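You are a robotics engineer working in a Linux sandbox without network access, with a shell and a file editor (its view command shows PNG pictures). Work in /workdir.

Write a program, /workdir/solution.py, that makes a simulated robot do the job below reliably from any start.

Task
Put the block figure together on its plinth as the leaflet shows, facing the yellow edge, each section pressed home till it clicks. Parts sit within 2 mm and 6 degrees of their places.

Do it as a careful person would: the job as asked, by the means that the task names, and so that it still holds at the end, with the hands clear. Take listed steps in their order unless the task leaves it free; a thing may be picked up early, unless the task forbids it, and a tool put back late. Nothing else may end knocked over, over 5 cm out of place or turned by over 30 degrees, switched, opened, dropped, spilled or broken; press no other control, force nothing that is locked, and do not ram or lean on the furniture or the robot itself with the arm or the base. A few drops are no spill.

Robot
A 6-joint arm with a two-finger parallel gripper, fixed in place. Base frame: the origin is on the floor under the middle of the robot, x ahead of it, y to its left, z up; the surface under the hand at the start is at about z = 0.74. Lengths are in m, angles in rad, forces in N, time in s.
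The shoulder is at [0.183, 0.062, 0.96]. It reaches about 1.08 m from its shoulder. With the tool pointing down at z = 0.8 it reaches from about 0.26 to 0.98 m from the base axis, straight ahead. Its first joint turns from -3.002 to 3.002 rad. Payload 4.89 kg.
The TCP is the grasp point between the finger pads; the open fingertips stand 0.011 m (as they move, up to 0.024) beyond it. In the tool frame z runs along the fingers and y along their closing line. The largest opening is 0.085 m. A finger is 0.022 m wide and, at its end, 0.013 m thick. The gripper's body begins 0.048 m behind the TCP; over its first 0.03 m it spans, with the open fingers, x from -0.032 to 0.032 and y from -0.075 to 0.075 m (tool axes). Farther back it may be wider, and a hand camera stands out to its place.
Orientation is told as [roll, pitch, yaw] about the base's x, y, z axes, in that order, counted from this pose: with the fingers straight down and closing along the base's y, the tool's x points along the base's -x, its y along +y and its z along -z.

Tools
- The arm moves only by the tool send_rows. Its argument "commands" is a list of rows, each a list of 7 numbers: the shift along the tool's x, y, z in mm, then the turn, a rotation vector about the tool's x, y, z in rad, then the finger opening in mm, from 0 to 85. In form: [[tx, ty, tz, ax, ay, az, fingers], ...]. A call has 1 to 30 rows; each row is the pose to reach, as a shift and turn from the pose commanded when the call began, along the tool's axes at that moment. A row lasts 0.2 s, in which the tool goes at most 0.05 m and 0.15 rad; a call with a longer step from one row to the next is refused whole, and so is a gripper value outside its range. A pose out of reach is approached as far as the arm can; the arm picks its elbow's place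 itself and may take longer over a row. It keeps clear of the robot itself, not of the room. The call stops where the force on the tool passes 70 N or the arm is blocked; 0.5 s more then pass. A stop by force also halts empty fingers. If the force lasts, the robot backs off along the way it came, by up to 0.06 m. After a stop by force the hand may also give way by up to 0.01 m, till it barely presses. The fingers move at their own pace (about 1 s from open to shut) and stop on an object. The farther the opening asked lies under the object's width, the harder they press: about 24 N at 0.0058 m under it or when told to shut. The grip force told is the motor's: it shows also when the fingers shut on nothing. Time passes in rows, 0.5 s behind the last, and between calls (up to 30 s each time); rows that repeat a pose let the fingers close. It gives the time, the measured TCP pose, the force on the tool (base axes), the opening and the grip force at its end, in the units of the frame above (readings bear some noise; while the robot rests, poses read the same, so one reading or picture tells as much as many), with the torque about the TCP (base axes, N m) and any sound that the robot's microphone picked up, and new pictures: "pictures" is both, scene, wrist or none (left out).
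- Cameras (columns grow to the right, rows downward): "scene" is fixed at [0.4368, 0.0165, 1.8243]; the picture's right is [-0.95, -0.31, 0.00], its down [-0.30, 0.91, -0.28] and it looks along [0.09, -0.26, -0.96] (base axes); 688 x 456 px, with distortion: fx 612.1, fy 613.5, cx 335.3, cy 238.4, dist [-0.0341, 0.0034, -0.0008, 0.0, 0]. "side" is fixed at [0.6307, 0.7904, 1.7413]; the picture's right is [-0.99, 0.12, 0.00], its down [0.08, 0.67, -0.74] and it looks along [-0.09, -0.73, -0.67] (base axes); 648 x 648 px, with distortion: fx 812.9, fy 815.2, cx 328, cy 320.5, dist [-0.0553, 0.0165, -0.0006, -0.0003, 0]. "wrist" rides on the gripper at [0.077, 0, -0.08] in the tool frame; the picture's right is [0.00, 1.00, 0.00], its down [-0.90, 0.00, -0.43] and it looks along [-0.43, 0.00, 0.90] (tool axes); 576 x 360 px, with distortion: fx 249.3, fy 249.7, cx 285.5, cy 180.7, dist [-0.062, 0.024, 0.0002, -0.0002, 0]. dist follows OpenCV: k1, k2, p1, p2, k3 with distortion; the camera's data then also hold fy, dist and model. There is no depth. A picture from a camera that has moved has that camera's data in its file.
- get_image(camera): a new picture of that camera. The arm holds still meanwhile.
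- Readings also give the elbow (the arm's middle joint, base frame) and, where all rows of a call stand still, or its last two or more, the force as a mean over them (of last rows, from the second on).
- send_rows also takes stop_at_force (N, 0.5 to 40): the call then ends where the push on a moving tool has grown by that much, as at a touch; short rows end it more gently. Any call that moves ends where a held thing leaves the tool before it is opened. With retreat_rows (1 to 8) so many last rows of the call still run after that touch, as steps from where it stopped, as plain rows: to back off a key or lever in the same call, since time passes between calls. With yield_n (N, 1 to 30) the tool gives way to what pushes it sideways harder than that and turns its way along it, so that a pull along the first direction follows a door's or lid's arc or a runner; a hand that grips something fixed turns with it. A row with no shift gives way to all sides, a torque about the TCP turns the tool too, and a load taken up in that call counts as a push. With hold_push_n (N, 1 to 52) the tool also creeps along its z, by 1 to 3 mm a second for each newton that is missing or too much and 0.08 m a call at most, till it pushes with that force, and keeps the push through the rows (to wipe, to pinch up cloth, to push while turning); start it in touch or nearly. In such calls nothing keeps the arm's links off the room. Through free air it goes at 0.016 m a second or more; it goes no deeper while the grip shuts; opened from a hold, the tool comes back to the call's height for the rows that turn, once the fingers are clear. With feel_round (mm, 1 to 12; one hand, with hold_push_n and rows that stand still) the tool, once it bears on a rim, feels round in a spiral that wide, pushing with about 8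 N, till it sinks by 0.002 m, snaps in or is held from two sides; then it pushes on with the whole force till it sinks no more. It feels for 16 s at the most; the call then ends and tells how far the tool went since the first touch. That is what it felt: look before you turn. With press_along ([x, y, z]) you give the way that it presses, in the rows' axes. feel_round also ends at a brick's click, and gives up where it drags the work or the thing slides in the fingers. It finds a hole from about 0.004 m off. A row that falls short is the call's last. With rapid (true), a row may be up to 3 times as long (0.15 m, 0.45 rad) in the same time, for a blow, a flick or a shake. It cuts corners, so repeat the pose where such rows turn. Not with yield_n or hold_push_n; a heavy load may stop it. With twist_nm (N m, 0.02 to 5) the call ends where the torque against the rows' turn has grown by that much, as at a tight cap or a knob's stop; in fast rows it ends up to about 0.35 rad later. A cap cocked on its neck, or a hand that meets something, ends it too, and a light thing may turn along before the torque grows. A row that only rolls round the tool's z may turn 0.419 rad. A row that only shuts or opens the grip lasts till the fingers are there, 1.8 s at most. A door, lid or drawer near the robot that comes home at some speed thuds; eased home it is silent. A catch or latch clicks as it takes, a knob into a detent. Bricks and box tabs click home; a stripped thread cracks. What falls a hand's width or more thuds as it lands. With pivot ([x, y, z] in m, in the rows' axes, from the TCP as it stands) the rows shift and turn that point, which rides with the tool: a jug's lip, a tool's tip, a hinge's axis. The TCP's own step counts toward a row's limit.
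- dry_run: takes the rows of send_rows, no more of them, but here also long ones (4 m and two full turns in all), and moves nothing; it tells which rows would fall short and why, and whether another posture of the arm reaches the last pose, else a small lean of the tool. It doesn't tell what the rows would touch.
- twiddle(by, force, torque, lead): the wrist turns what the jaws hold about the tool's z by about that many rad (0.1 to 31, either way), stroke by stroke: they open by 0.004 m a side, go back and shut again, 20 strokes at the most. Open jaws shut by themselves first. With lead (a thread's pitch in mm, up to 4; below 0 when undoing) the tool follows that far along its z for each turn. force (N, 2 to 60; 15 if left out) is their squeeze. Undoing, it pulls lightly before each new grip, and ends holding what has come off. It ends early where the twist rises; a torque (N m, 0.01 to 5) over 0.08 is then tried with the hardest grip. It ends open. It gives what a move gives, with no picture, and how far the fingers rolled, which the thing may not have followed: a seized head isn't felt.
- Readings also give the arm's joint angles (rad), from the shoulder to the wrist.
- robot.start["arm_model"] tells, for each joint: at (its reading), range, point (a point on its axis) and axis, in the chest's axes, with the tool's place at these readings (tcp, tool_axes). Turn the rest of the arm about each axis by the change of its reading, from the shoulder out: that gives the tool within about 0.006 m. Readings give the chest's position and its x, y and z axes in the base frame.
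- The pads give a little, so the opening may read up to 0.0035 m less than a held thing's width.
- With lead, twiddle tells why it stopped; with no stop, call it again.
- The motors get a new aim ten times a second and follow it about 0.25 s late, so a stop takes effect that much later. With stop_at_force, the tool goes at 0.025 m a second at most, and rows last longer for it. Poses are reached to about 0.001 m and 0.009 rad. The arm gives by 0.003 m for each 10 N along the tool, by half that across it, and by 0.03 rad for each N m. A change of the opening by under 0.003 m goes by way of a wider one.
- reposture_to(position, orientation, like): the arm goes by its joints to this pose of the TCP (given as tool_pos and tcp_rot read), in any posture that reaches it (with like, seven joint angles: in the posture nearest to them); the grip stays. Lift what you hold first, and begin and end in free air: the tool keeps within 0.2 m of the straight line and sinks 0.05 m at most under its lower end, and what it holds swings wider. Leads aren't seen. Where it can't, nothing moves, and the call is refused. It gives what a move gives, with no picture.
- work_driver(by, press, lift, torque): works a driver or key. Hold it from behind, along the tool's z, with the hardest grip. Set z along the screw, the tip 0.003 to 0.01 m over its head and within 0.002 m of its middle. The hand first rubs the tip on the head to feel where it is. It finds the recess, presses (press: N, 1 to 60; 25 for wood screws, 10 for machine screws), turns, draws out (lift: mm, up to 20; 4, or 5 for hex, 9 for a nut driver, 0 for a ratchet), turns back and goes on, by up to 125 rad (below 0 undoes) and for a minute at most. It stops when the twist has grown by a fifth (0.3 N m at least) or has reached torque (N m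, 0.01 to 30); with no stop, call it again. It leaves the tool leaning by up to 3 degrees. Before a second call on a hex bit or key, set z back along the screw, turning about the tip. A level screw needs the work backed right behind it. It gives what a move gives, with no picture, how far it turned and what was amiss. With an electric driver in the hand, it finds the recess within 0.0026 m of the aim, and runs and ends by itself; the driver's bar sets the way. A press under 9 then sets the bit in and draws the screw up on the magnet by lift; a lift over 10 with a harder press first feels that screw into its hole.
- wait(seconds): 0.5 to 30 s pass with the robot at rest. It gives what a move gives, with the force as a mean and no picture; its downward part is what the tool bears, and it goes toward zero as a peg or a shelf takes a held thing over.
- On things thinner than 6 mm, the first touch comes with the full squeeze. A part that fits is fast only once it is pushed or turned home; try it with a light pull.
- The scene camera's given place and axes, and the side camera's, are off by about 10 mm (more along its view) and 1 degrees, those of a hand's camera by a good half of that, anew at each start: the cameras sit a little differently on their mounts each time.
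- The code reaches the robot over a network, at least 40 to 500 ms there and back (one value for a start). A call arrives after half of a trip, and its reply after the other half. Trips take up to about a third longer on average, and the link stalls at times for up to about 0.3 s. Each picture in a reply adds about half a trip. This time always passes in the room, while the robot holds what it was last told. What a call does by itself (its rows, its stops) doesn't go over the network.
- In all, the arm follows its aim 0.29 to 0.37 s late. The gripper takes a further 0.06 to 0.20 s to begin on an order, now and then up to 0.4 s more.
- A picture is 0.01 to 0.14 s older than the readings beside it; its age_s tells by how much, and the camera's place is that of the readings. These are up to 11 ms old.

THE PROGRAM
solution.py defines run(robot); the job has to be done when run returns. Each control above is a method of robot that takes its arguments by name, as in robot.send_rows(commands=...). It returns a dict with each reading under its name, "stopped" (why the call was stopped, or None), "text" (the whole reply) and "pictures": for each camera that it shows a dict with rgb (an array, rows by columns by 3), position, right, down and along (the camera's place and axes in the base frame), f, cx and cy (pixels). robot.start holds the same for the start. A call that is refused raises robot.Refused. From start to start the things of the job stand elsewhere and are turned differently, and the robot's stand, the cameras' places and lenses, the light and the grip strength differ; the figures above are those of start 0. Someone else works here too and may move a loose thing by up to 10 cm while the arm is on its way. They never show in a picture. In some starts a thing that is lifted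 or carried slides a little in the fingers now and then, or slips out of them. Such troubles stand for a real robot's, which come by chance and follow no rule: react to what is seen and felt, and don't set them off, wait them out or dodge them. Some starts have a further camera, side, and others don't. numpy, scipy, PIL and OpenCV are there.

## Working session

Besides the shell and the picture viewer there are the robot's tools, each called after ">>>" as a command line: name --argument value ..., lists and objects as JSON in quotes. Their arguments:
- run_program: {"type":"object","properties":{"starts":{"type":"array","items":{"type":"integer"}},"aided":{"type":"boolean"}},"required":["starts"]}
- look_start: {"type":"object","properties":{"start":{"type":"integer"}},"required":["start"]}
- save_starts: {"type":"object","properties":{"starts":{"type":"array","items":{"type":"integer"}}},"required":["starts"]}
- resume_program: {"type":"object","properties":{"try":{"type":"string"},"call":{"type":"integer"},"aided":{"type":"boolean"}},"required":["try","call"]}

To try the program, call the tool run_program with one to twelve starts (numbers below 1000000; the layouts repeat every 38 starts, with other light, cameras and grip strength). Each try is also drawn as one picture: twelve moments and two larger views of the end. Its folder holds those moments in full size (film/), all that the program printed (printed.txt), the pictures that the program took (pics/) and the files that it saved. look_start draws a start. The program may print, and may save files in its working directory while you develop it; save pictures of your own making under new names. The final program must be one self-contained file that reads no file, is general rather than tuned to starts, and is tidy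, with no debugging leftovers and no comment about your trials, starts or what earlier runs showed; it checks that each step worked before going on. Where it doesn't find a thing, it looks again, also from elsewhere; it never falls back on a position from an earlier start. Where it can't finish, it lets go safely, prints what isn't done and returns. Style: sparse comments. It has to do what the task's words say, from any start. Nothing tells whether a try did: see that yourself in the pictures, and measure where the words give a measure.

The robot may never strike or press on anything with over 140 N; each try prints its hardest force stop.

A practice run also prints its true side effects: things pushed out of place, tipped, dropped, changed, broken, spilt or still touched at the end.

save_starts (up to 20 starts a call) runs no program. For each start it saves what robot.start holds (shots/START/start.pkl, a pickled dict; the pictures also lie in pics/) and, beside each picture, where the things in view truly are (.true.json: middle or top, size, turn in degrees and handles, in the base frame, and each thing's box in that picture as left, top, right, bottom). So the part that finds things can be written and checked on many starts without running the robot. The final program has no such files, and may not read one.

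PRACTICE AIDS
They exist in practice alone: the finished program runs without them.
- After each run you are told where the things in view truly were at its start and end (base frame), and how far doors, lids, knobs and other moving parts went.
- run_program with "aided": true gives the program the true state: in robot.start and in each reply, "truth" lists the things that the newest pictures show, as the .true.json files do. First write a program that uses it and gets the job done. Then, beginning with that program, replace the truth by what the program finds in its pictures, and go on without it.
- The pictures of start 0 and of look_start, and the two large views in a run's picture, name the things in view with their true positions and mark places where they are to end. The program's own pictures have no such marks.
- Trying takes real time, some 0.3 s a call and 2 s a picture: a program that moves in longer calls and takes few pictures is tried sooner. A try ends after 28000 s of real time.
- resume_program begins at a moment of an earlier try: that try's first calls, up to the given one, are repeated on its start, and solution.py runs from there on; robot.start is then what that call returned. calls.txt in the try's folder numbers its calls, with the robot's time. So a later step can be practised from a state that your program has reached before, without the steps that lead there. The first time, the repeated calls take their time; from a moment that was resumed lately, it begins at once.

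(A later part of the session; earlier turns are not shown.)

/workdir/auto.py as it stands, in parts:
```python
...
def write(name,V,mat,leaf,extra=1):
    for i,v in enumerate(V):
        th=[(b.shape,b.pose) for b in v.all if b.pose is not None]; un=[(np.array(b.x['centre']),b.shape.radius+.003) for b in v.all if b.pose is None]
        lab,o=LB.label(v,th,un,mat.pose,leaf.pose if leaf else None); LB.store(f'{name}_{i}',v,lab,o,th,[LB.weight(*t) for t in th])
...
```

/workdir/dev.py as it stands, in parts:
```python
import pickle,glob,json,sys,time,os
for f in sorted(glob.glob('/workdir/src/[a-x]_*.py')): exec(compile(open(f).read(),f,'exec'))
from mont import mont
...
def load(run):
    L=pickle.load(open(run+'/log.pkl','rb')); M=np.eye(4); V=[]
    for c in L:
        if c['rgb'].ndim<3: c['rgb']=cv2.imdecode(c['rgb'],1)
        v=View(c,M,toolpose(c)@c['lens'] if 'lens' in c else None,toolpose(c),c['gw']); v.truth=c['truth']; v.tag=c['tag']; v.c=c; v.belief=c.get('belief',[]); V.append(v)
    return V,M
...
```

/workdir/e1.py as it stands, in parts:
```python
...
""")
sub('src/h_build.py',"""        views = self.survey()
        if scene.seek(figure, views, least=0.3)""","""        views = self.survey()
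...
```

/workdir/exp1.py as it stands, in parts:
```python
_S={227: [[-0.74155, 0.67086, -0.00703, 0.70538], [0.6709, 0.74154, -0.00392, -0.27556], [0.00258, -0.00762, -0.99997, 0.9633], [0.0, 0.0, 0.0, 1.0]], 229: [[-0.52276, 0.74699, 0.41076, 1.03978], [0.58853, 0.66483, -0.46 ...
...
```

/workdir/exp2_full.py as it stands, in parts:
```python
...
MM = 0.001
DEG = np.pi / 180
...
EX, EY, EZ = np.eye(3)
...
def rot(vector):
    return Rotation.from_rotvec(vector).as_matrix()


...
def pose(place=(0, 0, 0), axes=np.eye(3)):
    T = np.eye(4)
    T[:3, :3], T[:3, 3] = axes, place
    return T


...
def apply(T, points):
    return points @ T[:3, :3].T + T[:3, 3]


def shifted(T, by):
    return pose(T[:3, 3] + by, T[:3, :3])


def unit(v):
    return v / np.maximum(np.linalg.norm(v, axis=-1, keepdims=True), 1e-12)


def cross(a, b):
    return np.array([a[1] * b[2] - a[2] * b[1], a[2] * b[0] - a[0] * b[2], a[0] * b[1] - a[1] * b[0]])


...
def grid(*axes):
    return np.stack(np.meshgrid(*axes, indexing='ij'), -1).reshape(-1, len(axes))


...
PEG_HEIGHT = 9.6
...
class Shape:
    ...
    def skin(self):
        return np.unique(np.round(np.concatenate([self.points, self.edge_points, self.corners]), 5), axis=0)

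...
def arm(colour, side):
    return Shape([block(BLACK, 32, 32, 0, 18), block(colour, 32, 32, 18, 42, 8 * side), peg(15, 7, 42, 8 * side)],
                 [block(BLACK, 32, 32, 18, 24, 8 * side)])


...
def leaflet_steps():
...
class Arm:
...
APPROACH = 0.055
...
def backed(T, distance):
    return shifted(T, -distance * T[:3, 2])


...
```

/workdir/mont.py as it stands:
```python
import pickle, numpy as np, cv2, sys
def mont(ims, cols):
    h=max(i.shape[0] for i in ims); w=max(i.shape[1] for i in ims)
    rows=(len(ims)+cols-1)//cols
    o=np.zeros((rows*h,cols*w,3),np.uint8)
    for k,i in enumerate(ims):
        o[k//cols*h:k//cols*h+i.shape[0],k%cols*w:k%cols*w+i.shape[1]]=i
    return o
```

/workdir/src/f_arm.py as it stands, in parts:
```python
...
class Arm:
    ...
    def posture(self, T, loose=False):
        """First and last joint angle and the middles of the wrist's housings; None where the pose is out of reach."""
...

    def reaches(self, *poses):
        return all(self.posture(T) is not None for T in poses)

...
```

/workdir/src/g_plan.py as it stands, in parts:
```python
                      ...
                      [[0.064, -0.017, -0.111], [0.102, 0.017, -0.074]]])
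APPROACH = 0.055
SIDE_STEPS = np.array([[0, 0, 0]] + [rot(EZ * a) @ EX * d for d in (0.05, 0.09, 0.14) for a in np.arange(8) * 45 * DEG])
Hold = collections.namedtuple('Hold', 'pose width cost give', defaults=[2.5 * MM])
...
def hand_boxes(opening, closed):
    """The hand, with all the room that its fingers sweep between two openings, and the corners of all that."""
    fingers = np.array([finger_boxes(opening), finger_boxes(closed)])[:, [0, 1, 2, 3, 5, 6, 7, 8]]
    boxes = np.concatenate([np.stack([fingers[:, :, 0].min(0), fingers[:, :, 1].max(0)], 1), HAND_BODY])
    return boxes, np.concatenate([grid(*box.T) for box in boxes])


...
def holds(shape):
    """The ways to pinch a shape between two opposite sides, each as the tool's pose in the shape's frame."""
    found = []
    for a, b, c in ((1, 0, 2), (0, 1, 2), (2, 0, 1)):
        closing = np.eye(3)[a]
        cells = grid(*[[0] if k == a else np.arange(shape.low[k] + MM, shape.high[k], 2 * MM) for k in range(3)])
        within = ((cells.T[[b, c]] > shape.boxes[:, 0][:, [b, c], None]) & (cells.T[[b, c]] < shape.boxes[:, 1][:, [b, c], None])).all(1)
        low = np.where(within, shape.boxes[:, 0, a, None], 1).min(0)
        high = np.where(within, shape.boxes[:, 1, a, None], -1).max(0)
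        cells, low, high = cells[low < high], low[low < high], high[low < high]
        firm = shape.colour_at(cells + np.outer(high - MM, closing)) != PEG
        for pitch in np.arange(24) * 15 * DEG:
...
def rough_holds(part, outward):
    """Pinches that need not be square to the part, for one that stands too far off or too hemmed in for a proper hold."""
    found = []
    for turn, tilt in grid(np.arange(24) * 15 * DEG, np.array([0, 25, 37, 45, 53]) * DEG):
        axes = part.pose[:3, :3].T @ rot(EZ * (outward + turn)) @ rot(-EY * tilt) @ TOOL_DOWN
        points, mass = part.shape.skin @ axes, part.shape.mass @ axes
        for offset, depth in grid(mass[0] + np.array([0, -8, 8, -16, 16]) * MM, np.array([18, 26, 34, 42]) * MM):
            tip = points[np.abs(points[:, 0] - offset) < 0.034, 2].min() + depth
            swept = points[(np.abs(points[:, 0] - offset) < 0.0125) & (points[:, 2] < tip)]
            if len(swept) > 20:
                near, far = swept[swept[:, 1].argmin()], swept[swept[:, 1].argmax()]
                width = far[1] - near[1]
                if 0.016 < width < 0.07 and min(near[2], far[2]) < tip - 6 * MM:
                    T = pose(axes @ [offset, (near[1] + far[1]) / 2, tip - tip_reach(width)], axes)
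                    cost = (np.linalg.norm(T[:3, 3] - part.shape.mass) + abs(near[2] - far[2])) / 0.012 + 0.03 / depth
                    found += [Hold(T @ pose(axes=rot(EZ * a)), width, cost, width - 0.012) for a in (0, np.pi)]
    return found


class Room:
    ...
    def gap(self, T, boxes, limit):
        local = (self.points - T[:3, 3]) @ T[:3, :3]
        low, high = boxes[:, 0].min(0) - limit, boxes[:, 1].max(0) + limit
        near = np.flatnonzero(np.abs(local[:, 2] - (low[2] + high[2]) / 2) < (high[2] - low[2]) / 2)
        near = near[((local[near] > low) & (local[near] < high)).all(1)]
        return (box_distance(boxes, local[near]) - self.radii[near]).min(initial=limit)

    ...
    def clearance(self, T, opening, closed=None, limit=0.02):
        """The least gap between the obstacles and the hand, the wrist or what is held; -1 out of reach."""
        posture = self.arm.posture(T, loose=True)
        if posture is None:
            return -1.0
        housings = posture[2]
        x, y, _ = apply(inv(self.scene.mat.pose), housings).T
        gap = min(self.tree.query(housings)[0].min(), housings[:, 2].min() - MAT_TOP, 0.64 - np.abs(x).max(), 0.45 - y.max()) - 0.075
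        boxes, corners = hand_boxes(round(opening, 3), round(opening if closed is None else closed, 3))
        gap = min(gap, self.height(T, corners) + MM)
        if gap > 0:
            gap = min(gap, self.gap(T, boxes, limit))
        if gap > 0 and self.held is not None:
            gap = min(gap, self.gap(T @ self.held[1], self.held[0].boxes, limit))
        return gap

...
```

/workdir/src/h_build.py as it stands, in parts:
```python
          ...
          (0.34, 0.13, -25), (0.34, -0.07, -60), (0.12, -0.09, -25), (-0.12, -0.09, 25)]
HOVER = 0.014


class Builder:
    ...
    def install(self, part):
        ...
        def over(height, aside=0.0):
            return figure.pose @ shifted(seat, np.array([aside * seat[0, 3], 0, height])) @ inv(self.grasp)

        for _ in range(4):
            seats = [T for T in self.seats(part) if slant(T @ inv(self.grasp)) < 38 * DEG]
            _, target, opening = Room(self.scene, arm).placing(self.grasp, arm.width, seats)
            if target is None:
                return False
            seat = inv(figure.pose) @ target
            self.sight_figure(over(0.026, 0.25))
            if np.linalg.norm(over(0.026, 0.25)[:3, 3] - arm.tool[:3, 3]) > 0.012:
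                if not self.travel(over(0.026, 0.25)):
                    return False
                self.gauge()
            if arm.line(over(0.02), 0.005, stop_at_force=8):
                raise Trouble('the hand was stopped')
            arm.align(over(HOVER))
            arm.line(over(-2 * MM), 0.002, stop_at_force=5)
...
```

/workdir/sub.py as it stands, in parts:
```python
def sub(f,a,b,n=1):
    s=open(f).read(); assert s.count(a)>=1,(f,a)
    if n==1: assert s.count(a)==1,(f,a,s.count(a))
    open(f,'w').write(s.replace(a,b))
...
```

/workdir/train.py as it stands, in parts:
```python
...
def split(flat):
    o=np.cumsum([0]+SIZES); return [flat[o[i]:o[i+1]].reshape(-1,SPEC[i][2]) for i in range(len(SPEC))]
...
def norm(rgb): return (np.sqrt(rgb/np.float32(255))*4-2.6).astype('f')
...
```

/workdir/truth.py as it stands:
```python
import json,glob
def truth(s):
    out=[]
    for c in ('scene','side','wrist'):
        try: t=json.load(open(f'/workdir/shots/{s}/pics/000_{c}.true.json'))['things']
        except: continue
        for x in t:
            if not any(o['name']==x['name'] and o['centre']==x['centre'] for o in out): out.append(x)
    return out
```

```bash
cd /workdir && cat > e2.py <<'E'
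from sub import *
sub('src/f_arm.py',"""    def reaches(self, *poses):
""","""    def forearm(self, swing, wrist):
        \"\"\"Points along the forearm, from its end at the wrist to the elbow.\"\"\"
        side = np.array([-np.sin(swing), np.cos(swing), 0])
        ahead = wrist - self.base - side * ((wrist - self.base) @ side)
        span = np.linalg.norm(ahead)
        back = (self.fore ** 2 - self.upper ** 2 + span ** 2) / (2 * span)
        rise = np.sqrt(max(self.fore ** 2 - back ** 2, 0))
        return np.linspace(wrist, wrist + (cross(ahead, side) * rise - ahead * back) / span, 14)

    def reaches(self, *poses):
""")
sub('src/g_plan.py','''between the obstacles and the hand, the wrist or what is held; -1 out of reach."""''','''between the obstacles and the arm or what it holds, which may have slid down; -1 out of reach."""''')
sub('src/g_plan.py',"""        housings = posture[2]
""","""        swing, _, housings = posture
""")
sub('src/g_plan.py',"""        boxes, corners = hand_boxes(round(opening, 3), round(opening if""","""        gap = min(gap, self.tree.query(self.arm.forearm(swing, housings[-1]), distance_upper_bound=0.1)[0].min() - 0.068)
        boxes, corners = hand_boxes(round(opening, 3), round(opening if""")
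sub('src/g_plan.py',"self.gap(T @ self.held[1], self.held[0].boxes, limit))","self.gap(shifted(T, -SLIDE * EZ) @ self.held[1], self.held[0].boxes, limit))")
sub('src/g_plan.py',"APPROACH = 0.055\n","APPROACH, SLIDE = 0.055, 0.008\n")
sub('src/g_plan.py',"""    found = []
    for turn, tilt in grid(""","""    found, firm = [], part.shape.skin[:, 2] < part.shape.high[2] - (PEG_HEIGHT - 0.1) * MM
    for turn, tilt in grid(""")
sub('src/g_plan.py',"""            swept = points[(np.abs(points[:, 0] - offset) < 0.0125) & (points[:, 2] < tip)]
            if len(swept) > 20:
""","""            within = (np.abs(points[:, 0] - offset) < 0.0125) & (points[:, 2] < tip)
            swept = points[within & firm]
            if len(swept) > 20 and np.ptp(points[within, 1]) < np.ptp(swept[:, 1]) + MM:
""")
s=open('src/h_build.py').read()
s=s.replace("over(0.026, 0.25)","over(ARRIVAL, 0.25)").replace("HOVER = 0.014\n","ARRIVAL, HOVER = 0.026 + SLIDE, 0.014\n")
open('src/h_build.py','w').write(s)
E
cp -r src src_021; python3 e2.py; cat ksim.py
```

```text
# kinematic dry test of the planner: ksim.py mode seed count
from dev import *
from truth import truth
import types,traceback
import dev
dev.refine=lambda *a,**k:None
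dev.Imprint=lambda *a:None
dev.judge=lambda *a,**k:(1,1)
class Fake(Arm):
    tool=None; width=.085; clicked=True
    def follow(s,poses,**o):
        for T in poses:
            s.rows+=1
            if s.posture(T,loose=True) is None: s.log.append('UNREACH')
            s.tool=T
            if s.b.held is not None: s.hs.append(apply(T@s.b.grasp,s.b.held.shape.corners)[:,2].min()-MAT_TOP)
    def grip(s,o): s.opening=o; s.width=o if o else s.b.lastw
    def stay(s,*a,**k): pass
class B(Builder):
    def look(s): return None
    def gauge(s): return None
    def track_figure(s,v,*a): return True
    def confirm(s,*a): pass
    def inspect(s,part):
        if not s.look_at(part.middle,s.outward(part.middle),.125+.8*part.shape.radius,33*DEG,part.shape.radius): s.arm.log.append('NOVIEW')
        return []
    def choose_hold(s,part,install,*ig):
        h,o=Builder.choose_hold(s,part,install,*ig)
        if not ig:
            s.arm.log.append('NOHOLD' if h is None else f"{'' if install else part.name[:6]+':'}{'xyz'[np.abs(h.pose[:3,1]).argmax()]}{slant(part.pose@h.pose)/DEG:.0f}")
            if h: s.lastw=h.width
        return h,o
    def travel(s,g,*a):
        t=time.time(); r=Builder.travel(s,g,*a); s.tmax=max(s.tmax,time.time()-t)
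        if not r: s.arm.log.append('NOWAY')
        return r
    def let_go(s,o):
        p=s.held; Builder.let_go(s,o)
        if p in s.scene.loose:
            R,rest=max(p.shape.releases,key=lambda r:r[0][2]@p.pose[2,:3]); s.arm.log.append(f'>{lean(p.pose)/DEG:.0f}')
            T=p.pose[:3,:3] if rest else turn_onto(p.pose[:3,2],EZ)@p.pose[:3,:3]
            p.pose=p.shape.standing(T,p.middle,MAT_TOP)
    def search(s,p): return True
def setup(lay,rng):
    st=pickle.load(open(f'shots/{lay}/start.pkl','rb')); b=B(types.SimpleNamespace(start=st)); tool=b.arm.tool
    b.arm=Fake(types.SimpleNamespace(start=st)); a=b.arm; a.tool=tool; a.b=b; a.log=[]; a.rows=0; a.hs=[]; b.tmax=0; sc=b.scene; sc.settle=lambda *a:None
    _,sc.mat.pose,sc.leaflet.pose=pickle.load(open(f'fits/scene{lay}.pkl','rb'))
    if sc.mat.pose[:3,1]@sc.mat.middle<0: sc.mat.pose=sc.mat.pose@MAT.twins[1]
    tr=list(truth(lay)); sc.figure.pose=truepose([x for x in tr if x['name']=='figure plinth'][0])
    for p in sc.loose:
        x=next((x for x in tr if x['name']==NAMES.get(p.name,p.name)),None)
        if x is None: continue
        tr.remove(x); R=min(p.shape.rests,key=lambda R:abs(lean(R)/DEG-x['tilt'])); c=np.array(x['centre'])
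        p.pose=p.shape.standing(rot(EZ*x['yaw']*DEG)@R,c,float(sc.ground(c,.01)))
    return b
if __name__=='__main__':
  mode=sys.argv[1]
  for seed in range(int(sys.argv[2]),int(sys.argv[3])):
    rng=np.random.default_rng(seed); lay=seed%38; b=setup(lay,rng); sc=b.scene; parts=[p for s in sc.steps for p in s]; t=time.time(); out=[]
    if mode=='drop':
        k=seed%15; part=parts[k]
        for p in parts[:k]: sc.loose.remove(p); sc.figure.riders.append((p.shape,p.goal))
        R=[R for R,r in part.shape.releases if r]; R=R[rng.integers(len(R))]; room=Room(sc,b.arm,part)
        while True:
            c=sc.figure.middle+(part.middle-sc.figure.middle)*rng.random()+rng.normal(size=3)*.05 if part.pose is not None else sc.figure.middle+rng.normal(size=3)*.1
            T=part.shape.standing(rot(EZ*rng.random()*6.3)@R,c,float(sc.ground(c,.01)))
            if room.gap(T,part.shape.boxes,.02)>.002 and (inv(sc.mat.pose)@T)[1,3]>-.17: break
        part.pose=T; parts=[part]; out.append(f'up{T[2,:3].round(1)} d{np.linalg.norm((c-sc.figure.middle)[:2]):.2f} r{np.linalg.norm((c-b.arm.base)[:2]):.2f}')
    if mode=='move':
        ok=[p for p in parts if p.pose is not None]; far=max(ok,key=lambda p:np.linalg.norm(p.middle-b.arm.base)); part=far if seed%2 else ok[rng.integers(len(ok))]; k=parts.index(part)
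        for p in parts[:k]: sc.loose.remove(p); sc.figure.riders.append((p.shape,p.goal))
        room=Room(sc,b.arm,part)
        for _ in range(300):
            c=part.middle+rot(EZ*rng.random()*6.3)@EX*rng.uniform(.06,.1)
            T=part.shape.standing(part.pose[:3,:3],c,float(sc.ground(c,.01)))
            if room.gap(shifted(T,EZ*.003),part.shape.boxes,.02)>.002 and (inv(sc.mat.pose)@T)[1,3]>-.19: break
        part.pose=T; parts=[part]; out.append(f'lean{lean(T)/DEG:.0f} d{np.linalg.norm((c-sc.figure.middle)[:2]):.2f} r{np.linalg.norm((c-b.arm.base)[:2]):.2f} m{sc.mat_margin(c):.2f}')
    for p in parts:
        if p.pose is None: out.append('missing '+p.name); sc.loose.remove(p); sc.figure.riders.append((p.shape,p.goal)); continue
        b.arm.log=[]
        try:
            with contextlib.redirect_stdout(None): b.add(p)
        except Trouble as e: b.arm.log=b.arm.log[:9]+['FAIL']; sc.loose.remove(p); sc.figure.riders.append((p.shape,p.goal))
        if len(b.arm.log)>1 or mode!='full': out.append(p.name[:9]+' '+' '.join(b.arm.log[:14]))
    print(seed,' | '.join(out),f'rows {b.arm.rows} h {np.mean(b.arm.hs or [0])*1000:.0f} t {time.time()-t:.0f}/{b.tmax:.1f}',flush=True)
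```

```bash
cd /workdir && export OPENBLAS_NUM_THREADS=1 MALLOC_TRIM_THRESHOLD_=1000000000 MALLOC_MMAP_THRESHOLD_=33554432 MALLOC_TOP_PAD_=67108864
mkdir -p old && cp ksim.py truth.py mont.py old/ && sed 's#/workdir/src/#/workdir/src_021/#' dev.py > old/dev.py
(timeout 560 python3 ksim.py full 0 38 > k_new_full.txt 2>&1 &) ; timeout 560 python3 old/ksim.py full 0 38 > k_old_full.txt 2>&1; sleep 15
wc -l k_*_full.txt; for f in old new; do echo $f; grep -E "FAIL|NOHOLD|NOWAY|NOVIEW|Error" k_${f}_full.txt | cut -c1-260; done
```

```text
  23 k_new_full.txt
  25 k_old_full.txt
  48 total
old
12 brow sect NOHOLD brow s:y25 >0 y0 rows 1425 h 96 t 20/3.0
21 belly sec NOHOLD belly :y25 >0 y0 | right ear x30 >0 y0 rows 1437 h 91 t 25/0.9
23 brow sect NOHOLD brow s:x45 >0 y0 rows 1315 h 105 t 23/2.6
new
12 brow sect NOHOLD brow s:y25 >0 y0 rows 1437 h 101 t 22/2.6
21 belly sec NOHOLD belly :y25 >0 y0 | right ear x30 >0 y0 rows 1457 h 95 t 29/0.9
22 brow sect NOHOLD brow s:y37 >0 y0 rows 1350 h 107 t 40/1.2
```

```bash
cd /workdir && export OPENBLAS_NUM_THREADS=1 MALLOC_TRIM_THRESHOLD_=1000000000 MALLOC_MMAP_THRESHOLD_=33554432 MALLOC_TOP_PAD_=67108864
(python3 ksim.py full 23 38 >> k_new_full.txt 2>&1; python3 ksim.py move 0 152 > k_new_move.txt 2>&1) & python3 old/ksim.py move 0 152 > k_old_move.txt 2>&1; wait
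wc -l k_*_full.txt k_*_move.txt; grep -E "FAIL|NOHOLD|NOWAY|NOVIEW|Error" k_new_full.txt | cut -c1-200;  for f in old new; do echo $f $(grep -c NOHOLD k_${f}_move.txt); grep -E "FAIL|NOWAY|Error" k_${f}_move.txt | cut -c1-150; done
```

```text
Still running in the background as job /tmp/bash_jobs.1000/caba6f101677 (pid 5651).
```

```bash
cat /tmp/bash_jobs.1000/caba6f101677/stdout
```

```text
   38 k_new_full.txt
   25 k_old_full.txt
  152 k_new_move.txt
  152 k_old_move.txt
  367 total
12 brow sect NOHOLD brow s:y25 >0 y0 rows 1437 h 101 t 22/2.6
21 belly sec NOHOLD belly :y25 >0 y0 | right ear x30 >0 y0 rows 1457 h 95 t 29/0.9
22 brow sect NOHOLD brow s:y37 >0 y0 rows 1350 h 107 t 40/1.2
23 brow sect NOHOLD NOHOLD NOHOLD NOHOLD NOHOLD NOHOLD NOHOLD NOHOLD NOHOLD FAIL rows 1168 h 109 t 46/2.2
27 brow sect NOHOLD brow s:y25 >0 y0 | left ear x0 >90 x30 >0 y0 rows 1601 h 96 t 31/3.5
29 brow sect NOHOLD brow s:y37 >0 y0 | red-sleev x15 >90 x45 >0 y15 rows 1621 h 108 t 27/3.4
old 16
23 lean0 d0.43 r1.08 m-0.06 | brow sect NOHOLD NOHOLD NOHOLD NOHOLD NOHOLD NOHOLD NOHOLD NOHOLD NOHOLD FAIL rows 15 h 0 t 14/0.1
27 lean0 d0.41 r1.08 m-0.06 | brow sect NOHOLD NOHOLD NOHOLD NOHOLD NOHOLD NOHOLD NOHOLD NOHOLD NOHOLD FAIL rows 15 h 0 t 15/0.1
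29 lean0 d0.43 r1.06 m-0.06 | brow sect NOHOLD NOHOLD NOHOLD NOHOLD NOHOLD NOHOLD NOHOLD NOHOLD NOHOLD FAIL rows 21 h 0 t 14/0.1
65 lean0 d0.40 r1.06 m-0.04 | brow sect NOHOLD NOHOLD NOHOLD NOHOLD NOHOLD NOHOLD NOHOLD NOHOLD NOHOLD FAIL rows 15 h 0 t 11/0.1
135 lean0 d0.47 r1.07 m-0.10 | belly sec NOHOLD NOHOLD NOHOLD NOHOLD NOHOLD NOHOLD NOHOLD NOHOLD NOHOLD FAIL rows 22 h 0 t 13/0.1
137 lean0 d0.42 r1.11 m-0.04 | brow sect NOHOLD NOHOLD NOHOLD NOHOLD NOHOLD NOHOLD NOHOLD NOHOLD NOHOLD FAIL rows 15 h 0 t 13/0.0
new 20
23 lean0 d0.43 r1.08 m-0.06 | brow sect NOHOLD NOHOLD NOHOLD NOHOLD NOHOLD NOHOLD NOHOLD NOHOLD NOHOLD FAIL rows 15 h 0 t 18/0.1
27 lean0 d0.41 r1.08 m-0.06 | brow sect NOHOLD NOHOLD NOHOLD NOHOLD NOHOLD NOHOLD NOHOLD NOHOLD NOHOLD FAIL rows 15 h 0 t 15/0.1
29 lean0 d0.43 r1.06 m-0.06 | brow sect NOHOLD NOHOLD NOHOLD NOHOLD NOHOLD NOHOLD NOHOLD NOHOLD NOHOLD FAIL rows 21 h 0 t 14/0.1
41 lean90 d0.48 r1.06 m-0.11 | red-sleev NOHOLD NOHOLD NOHOLD NOHOLD NOHOLD NOHOLD NOHOLD NOHOLD NOHOLD FAIL rows 14 h 0 t 14/0.0
55 lean0 d0.39 r1.05 m-0.05 | brow sect NOHOLD NOHOLD NOHOLD NOHOLD NOHOLD NOHOLD NOHOLD NOHOLD NOHOLD FAIL rows 15 h 0 t 28/0.1
65 lean0 d0.40 r1.06 m-0.04 | brow sect NOHOLD NOHOLD NOHOLD NOHOLD NOHOLD NOHOLD NOHOLD NOHOLD NOHOLD FAIL rows 14 h 0 t 16/0.1
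77 lean0 d0.38 r1.04 m-0.06 | brow sect NOHOLD NOHOLD NOHOLD NOHOLD NOHOLD NOHOLD NOHOLD NOHOLD NOHOLD FAIL rows 13 h 0 t 18/0.0
79 lean90 d0.45 r1.03 m-0.09 | red-sleev NOHOLD NOHOLD NOHOLD NOHOLD NOHOLD NOHOLD NOHOLD NOHOLD NOHOLD FAIL rows 14 h 0 t 15/0.1
93 lean0 d0.43 r1.06 m-0.04 | brow sect NOHOLD NOHOLD NOHOLD NOHOLD NOHOLD NOHOLD NOHOLD NOHOLD NOHOLD FAIL rows 16 h 0 t 14/0.0
117 lean90 d0.44 r1.02 m-0.10 | red-sleev NOHOLD NOHOLD NOHOLD NOHOLD NOHOLD NOHOLD NOHOLD NOHOLD NOHOLD FAIL rows 14 h 0 t 14/0.0
129 lean0 d0.45 r1.07 m-0.08 | brow sect NOHOLD NOHOLD NOHOLD NOHOLD NOHOLD NOHOLD NOHOLD NOHOLD NOHOLD FAIL rows 16 h 0 t 10/0.0
135 lean0 d0.47 r1.07 m-0.10 | belly sec NOHOLD NOHOLD NOHOLD NOHOLD NOHOLD NOHOLD NOHOLD NOHOLD NOHOLD FAIL rows 22 h 0 t 9/0.1
137 lean0 d0.42 r1.11 m-0.04 | brow sect NOHOLD NOHOLD NOHOLD NOHOLD NOHOLD NOHOLD NOHOLD NOHOLD NOHOLD FAIL rows 14 h 0 t 10/0.0
141 lean0 d0.33 r1.01 m-0.04 | brow sect NOHOLD NOHOLD NOHOLD NOHOLD NOHOLD NOHOLD NOHOLD NOHOLD NOHOLD FAIL rows 15 h 0 t 10/0.0
```

```bash
cd /workdir && export OPENBLAS_NUM_THREADS=1; cat > t12.py <<'E'
from dev import *
import types
exec(open('exp1.py').read().split('def run')[0])
st=pickle.load(open('shots/23/start.pkl','rb')); a=Arm(types.SimpleNamespace(start=st))
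F=pose([.706,-.282,.748],rot(EZ*138*DEG)); parts=[p for s in leaflet_steps() for p in s][:7]
P=np.concatenate([apply(F@p.goal,p.shape.skin) for p in parts])
def cross_section(T,tag):
    sw,_,h=a.posture(T,True); L=a.forearm(sw,h[-1]); side=np.array([-np.sin(sw),np.cos(sw),0]); u=unit(L[-1]-L[0]); up=np.cross(side,u); up*=np.sign(up[2])
    q=(P-L[0])@np.c_[u,side,up]*1000; q=q[q[:,0]>0]; d=np.hypot(q[:,1],q[:,2]); ang=np.arctan2(q[:,1],-q[:,2])/DEG
    print(tag,[(a0,q[(ang>=a0)&(ang<a0+15)][d[(ang>=a0)&(ang<a0+15)].argmin()].round().astype(int).tolist()) for a0 in range(-90,90,15) if ((ang>=a0)&(ang<a0+15)&(d<90)).any()])
T=np.array(_S[297]); sw,_,h=a.posture(T,True); side=np.array([-np.sin(sw),np.cos(sw),0]); U=pose(h[1],rot(-side*22*DEG))@shifted(T,-h[1])
for k in (20,30,40): cross_section(shifted(U,T[:3,2]*k/1000),k)
for n in (240,307): cross_section(backed(np.array(_S[n]),-APPROACH),n)
E
python3 t12.py; ls runs/030_start23/film
```

```text
20 [(-75, [29, -64, -36]), (-60, [55, -50, -47]), (-45, [52, -50, -54])]
30 [(-75, [42, -58, -33]), (-60, [64, -47, -42]), (-45, [61, -47, -49])]
40 [(-90, [60, -79, -21]), (-75, [54, -53, -29]), (-60, [73, -45, -36]), (-45, [68, -45, -47])]
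240 [(-90, [71, -71, -19]), (-75, [97, -59, -26]), (-60, [94, -59, -37]), (-45, [105, -59, -65])]
307 [(0, [7, 21, -81]), (15, [69, 26, -59]), (30, [68, 43, -48]), (45, [67, 50, -48])]
00_0s.png
01_42s.png
02_96s.png
03_142s.png
04_204s.png
05_282s.png
06_353s.png
07_488s.png
08_511s.png
09_532s.png
10_540s.png
11_549s.png
```

View /workdir/runs/030_start23/film.png

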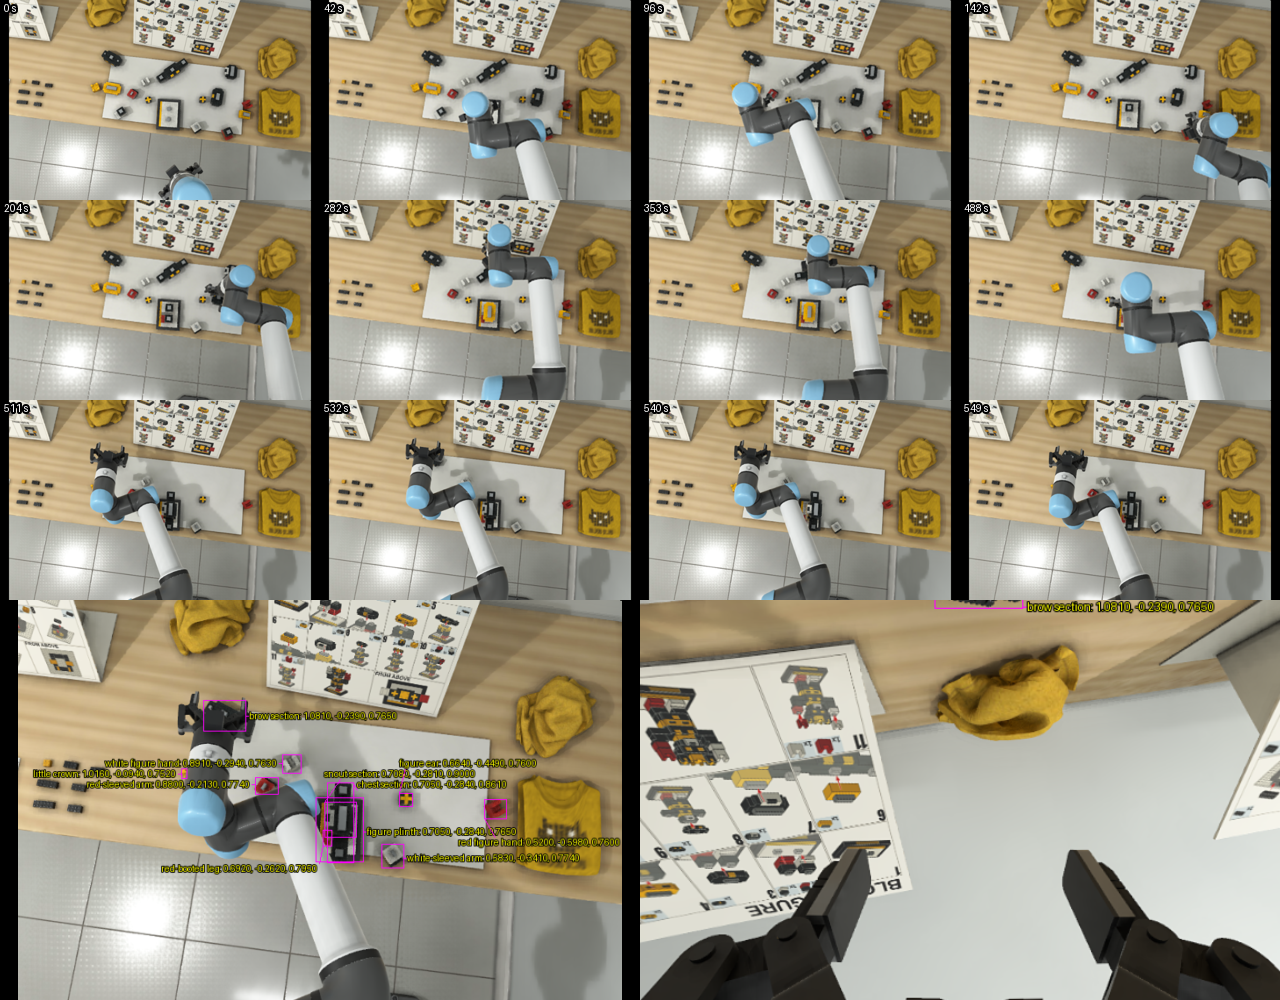

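```bash
cd /workdir && cmp solution.py good_021.py && echo same && wc -l src/*.py && diff -ru src_021 src | head -200
```

```text
same
   273 src/a_geom.py
   131 src/b_view.py
    31 src/c_net.py
   202 src/d_fit.py
   196 src/e_scene.py
   116 src/f_arm.py
   293 src/g_plan.py
   406 src/h_build.py
  1225 src/x_weights.py
  2873 total
diff -ru src_021/f_arm.py src/f_arm.py
--- src_021/f_arm.py	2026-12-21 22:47:06.131848093 +0000
+++ src/f_arm.py	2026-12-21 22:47:06.261148858 +0000
@@ -48,6 +48,15 @@
         end = pitch - self.wrist_width * side
         return swing, roll, self.base + [centre, pitch, (pitch + end) / 2, end]
 
+    def forearm(self, swing, wrist):
+        """Points along the forearm, from its end at the wrist to the elbow."""
+        side = np.array([-np.sin(swing), np.cos(swing), 0])
+        ahead = wrist - self.base - side * ((wrist - self.base) @ side)
+        span = np.linalg.norm(ahead)
+        back = (self.fore ** 2 - self.upper ** 2 + span ** 2) / (2 * span)
+        rise = np.sqrt(max(self.fore ** 2 - back ** 2, 0))
+        return np.linspace(wrist, wrist + (cross(ahead, side) * rise - ahead * back) / span, 14)
+
     def reaches(self, *poses):
         return all(self.posture(T) is not None for T in poses)
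 
diff -ru src_021/g_plan.py src/g_plan.py
--- src_021/g_plan.py	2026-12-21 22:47:06.133806786 +0000
+++ src/g_plan.py	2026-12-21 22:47:06.265684316 +0000
@@ -6,7 +6,7 @@
 HAND_BODY = np.array([[[-0.032, -0.075, -0.078], [0.032, 0.075, -0.048]], [[-0.041, -0.045, -0.2], [0.041, 0.045, -0.078]],
                       [[-0.056, -0.028, -0.14], [0, 0.028, -0.083]], [[0, -0.008, -0.125], [0.07, 0.008, -0.09]],
                       [[0.064, -0.017, -0.111], [0.102, 0.017, -0.074]]])
-APPROACH = 0.055
+APPROACH, SLIDE = 0.055, 0.008
 SIDE_STEPS = np.array([[0, 0, 0]] + [rot(EZ * a) @ EX * d for d in (0.05, 0.09, 0.14) for a in np.arange(8) * 45 * DEG])
 Hold = collections.namedtuple('Hold', 'pose width cost give', defaults=[2.5 * MM])
 
@@ -65,14 +65,15 @@
 
 def rough_holds(part, outward):
     """Pinches that need not be square to the part, for one that stands too far off or too hemmed in for a proper hold."""
-    found = []
+    found, firm = [], part.shape.skin[:, 2] < part.shape.high[2] - (PEG_HEIGHT - 0.1) * MM
     for turn, tilt in grid(np.arange(24) * 15 * DEG, np.array([0, 25, 37, 45, 53]) * DEG):
         axes = part.pose[:3, :3].T @ rot(EZ * (outward + turn)) @ rot(-EY * tilt) @ TOOL_DOWN
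         points, mass = part.shape.skin @ axes, part.shape.mass @ axes
         for offset, depth in grid(mass[0] + np.array([0, -8, 8, -16, 16]) * MM, np.array([18, 26, 34, 42]) * MM):
             tip = points[np.abs(points[:, 0] - offset) < 0.034, 2].min() + depth
-            swept = points[(np.abs(points[:, 0] - offset) < 0.0125) & (points[:, 2] < tip)]
-            if len(swept) > 20:
+            within = (np.abs(points[:, 0] - offset) < 0.0125) & (points[:, 2] < tip)
+            swept = points[within & firm]
+            if len(swept) > 20 and np.ptp(points[within, 1]) < np.ptp(swept[:, 1]) + MM:
                 near, far = swept[swept[:, 1].argmin()], swept[swept[:, 1].argmax()]
                 width = far[1] - near[1]
                 if 0.016 < width < 0.07 and min(near[2], far[2]) < tip - 6 * MM:
@@ -112,19 +113,20 @@
         return (world[:, 2] - self.scene.ground(world, 2 * MM)).min()
 
     def clearance(self, T, opening, closed=None, limit=0.02):
-        """The least gap between the obstacles and the hand, the wrist or what is held; -1 out of reach."""
+        """The least gap between the obstacles and the arm or what it holds, which may have slid down; -1 out of reach."""
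         posture = self.arm.posture(T, loose=True)
         if posture is None:
             return -1.0
-        housings = posture[2]
+        swing, _, housings = posture
         x, y, _ = apply(inv(self.scene.mat.pose), housings).T
         gap = min(self.tree.query(housings)[0].min(), housings[:, 2].min() - MAT_TOP, 0.64 - np.abs(x).max(), 0.45 - y.max()) - 0.075
+        gap = min(gap, self.tree.query(self.arm.forearm(swing, housings[-1]), distance_upper_bound=0.1)[0].min() - 0.068)
         boxes, corners = hand_boxes(round(opening, 3), round(opening if closed is None else closed, 3))
         gap = min(gap, self.height(T, corners) + MM)
         if gap > 0:
             gap = min(gap, self.gap(T, boxes, limit))
         if gap > 0 and self.held is not None:
-            gap = min(gap, self.gap(T @ self.held[1], self.held[0].boxes, limit))
+            gap = min(gap, self.gap(shifted(T, -SLIDE * EZ) @ self.held[1], self.held[0].boxes, limit))
         return gap
 
     def hidden(self, eye, points, pieces):
diff -ru src_021/h_build.py src/h_build.py
--- src_021/h_build.py	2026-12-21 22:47:06.134659348 +0000
+++ src/h_build.py	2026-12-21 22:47:06.268228239 +0000
@@ -4,7 +4,7 @@
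 
 SURVEY = [(-0.34, -0.07, 60), (-0.34, 0.13, 25), (-0.12, 0.13, -25), (0.12, 0.13, 25),
           (0.34, 0.13, -25), (0.34, -0.07, -60), (0.12, -0.09, -25), (-0.12, -0.09, 25)]
-HOVER = 0.014
+ARRIVAL, HOVER = 0.026 + SLIDE, 0.014
 
 
 class Builder:
@@ -259,9 +259,9 @@
             if target is None:
                 return False
             seat = inv(figure.pose) @ target
-            self.sight_figure(over(0.026, 0.25))
-            if np.linalg.norm(over(0.026, 0.25)[:3, 3] - arm.tool[:3, 3]) > 0.012:
-                if not self.travel(over(0.026, 0.25)):
+            self.sight_figure(over(ARRIVAL, 0.25))
+            if np.linalg.norm(over(ARRIVAL, 0.25)[:3, 3] - arm.tool[:3, 3]) > 0.012:
+                if not self.travel(over(ARRIVAL, 0.25)):
                     return False
                 self.gauge()
             if arm.line(over(0.02), 0.005, stop_at_force=8):
@@ -275,7 +275,7 @@
                 self.let_go(opening)
                 return True
             arm.line(shifted(arm.tool, over(0.02)[2, 3] * EZ - arm.tool[2, 3] * EZ), 0.005)
-            arm.line(over(0.026, 0.25), 0.01)
+            arm.line(over(ARRIVAL, 0.25), 0.01)
         return False
 
     def confirm(self, parts, views):
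```

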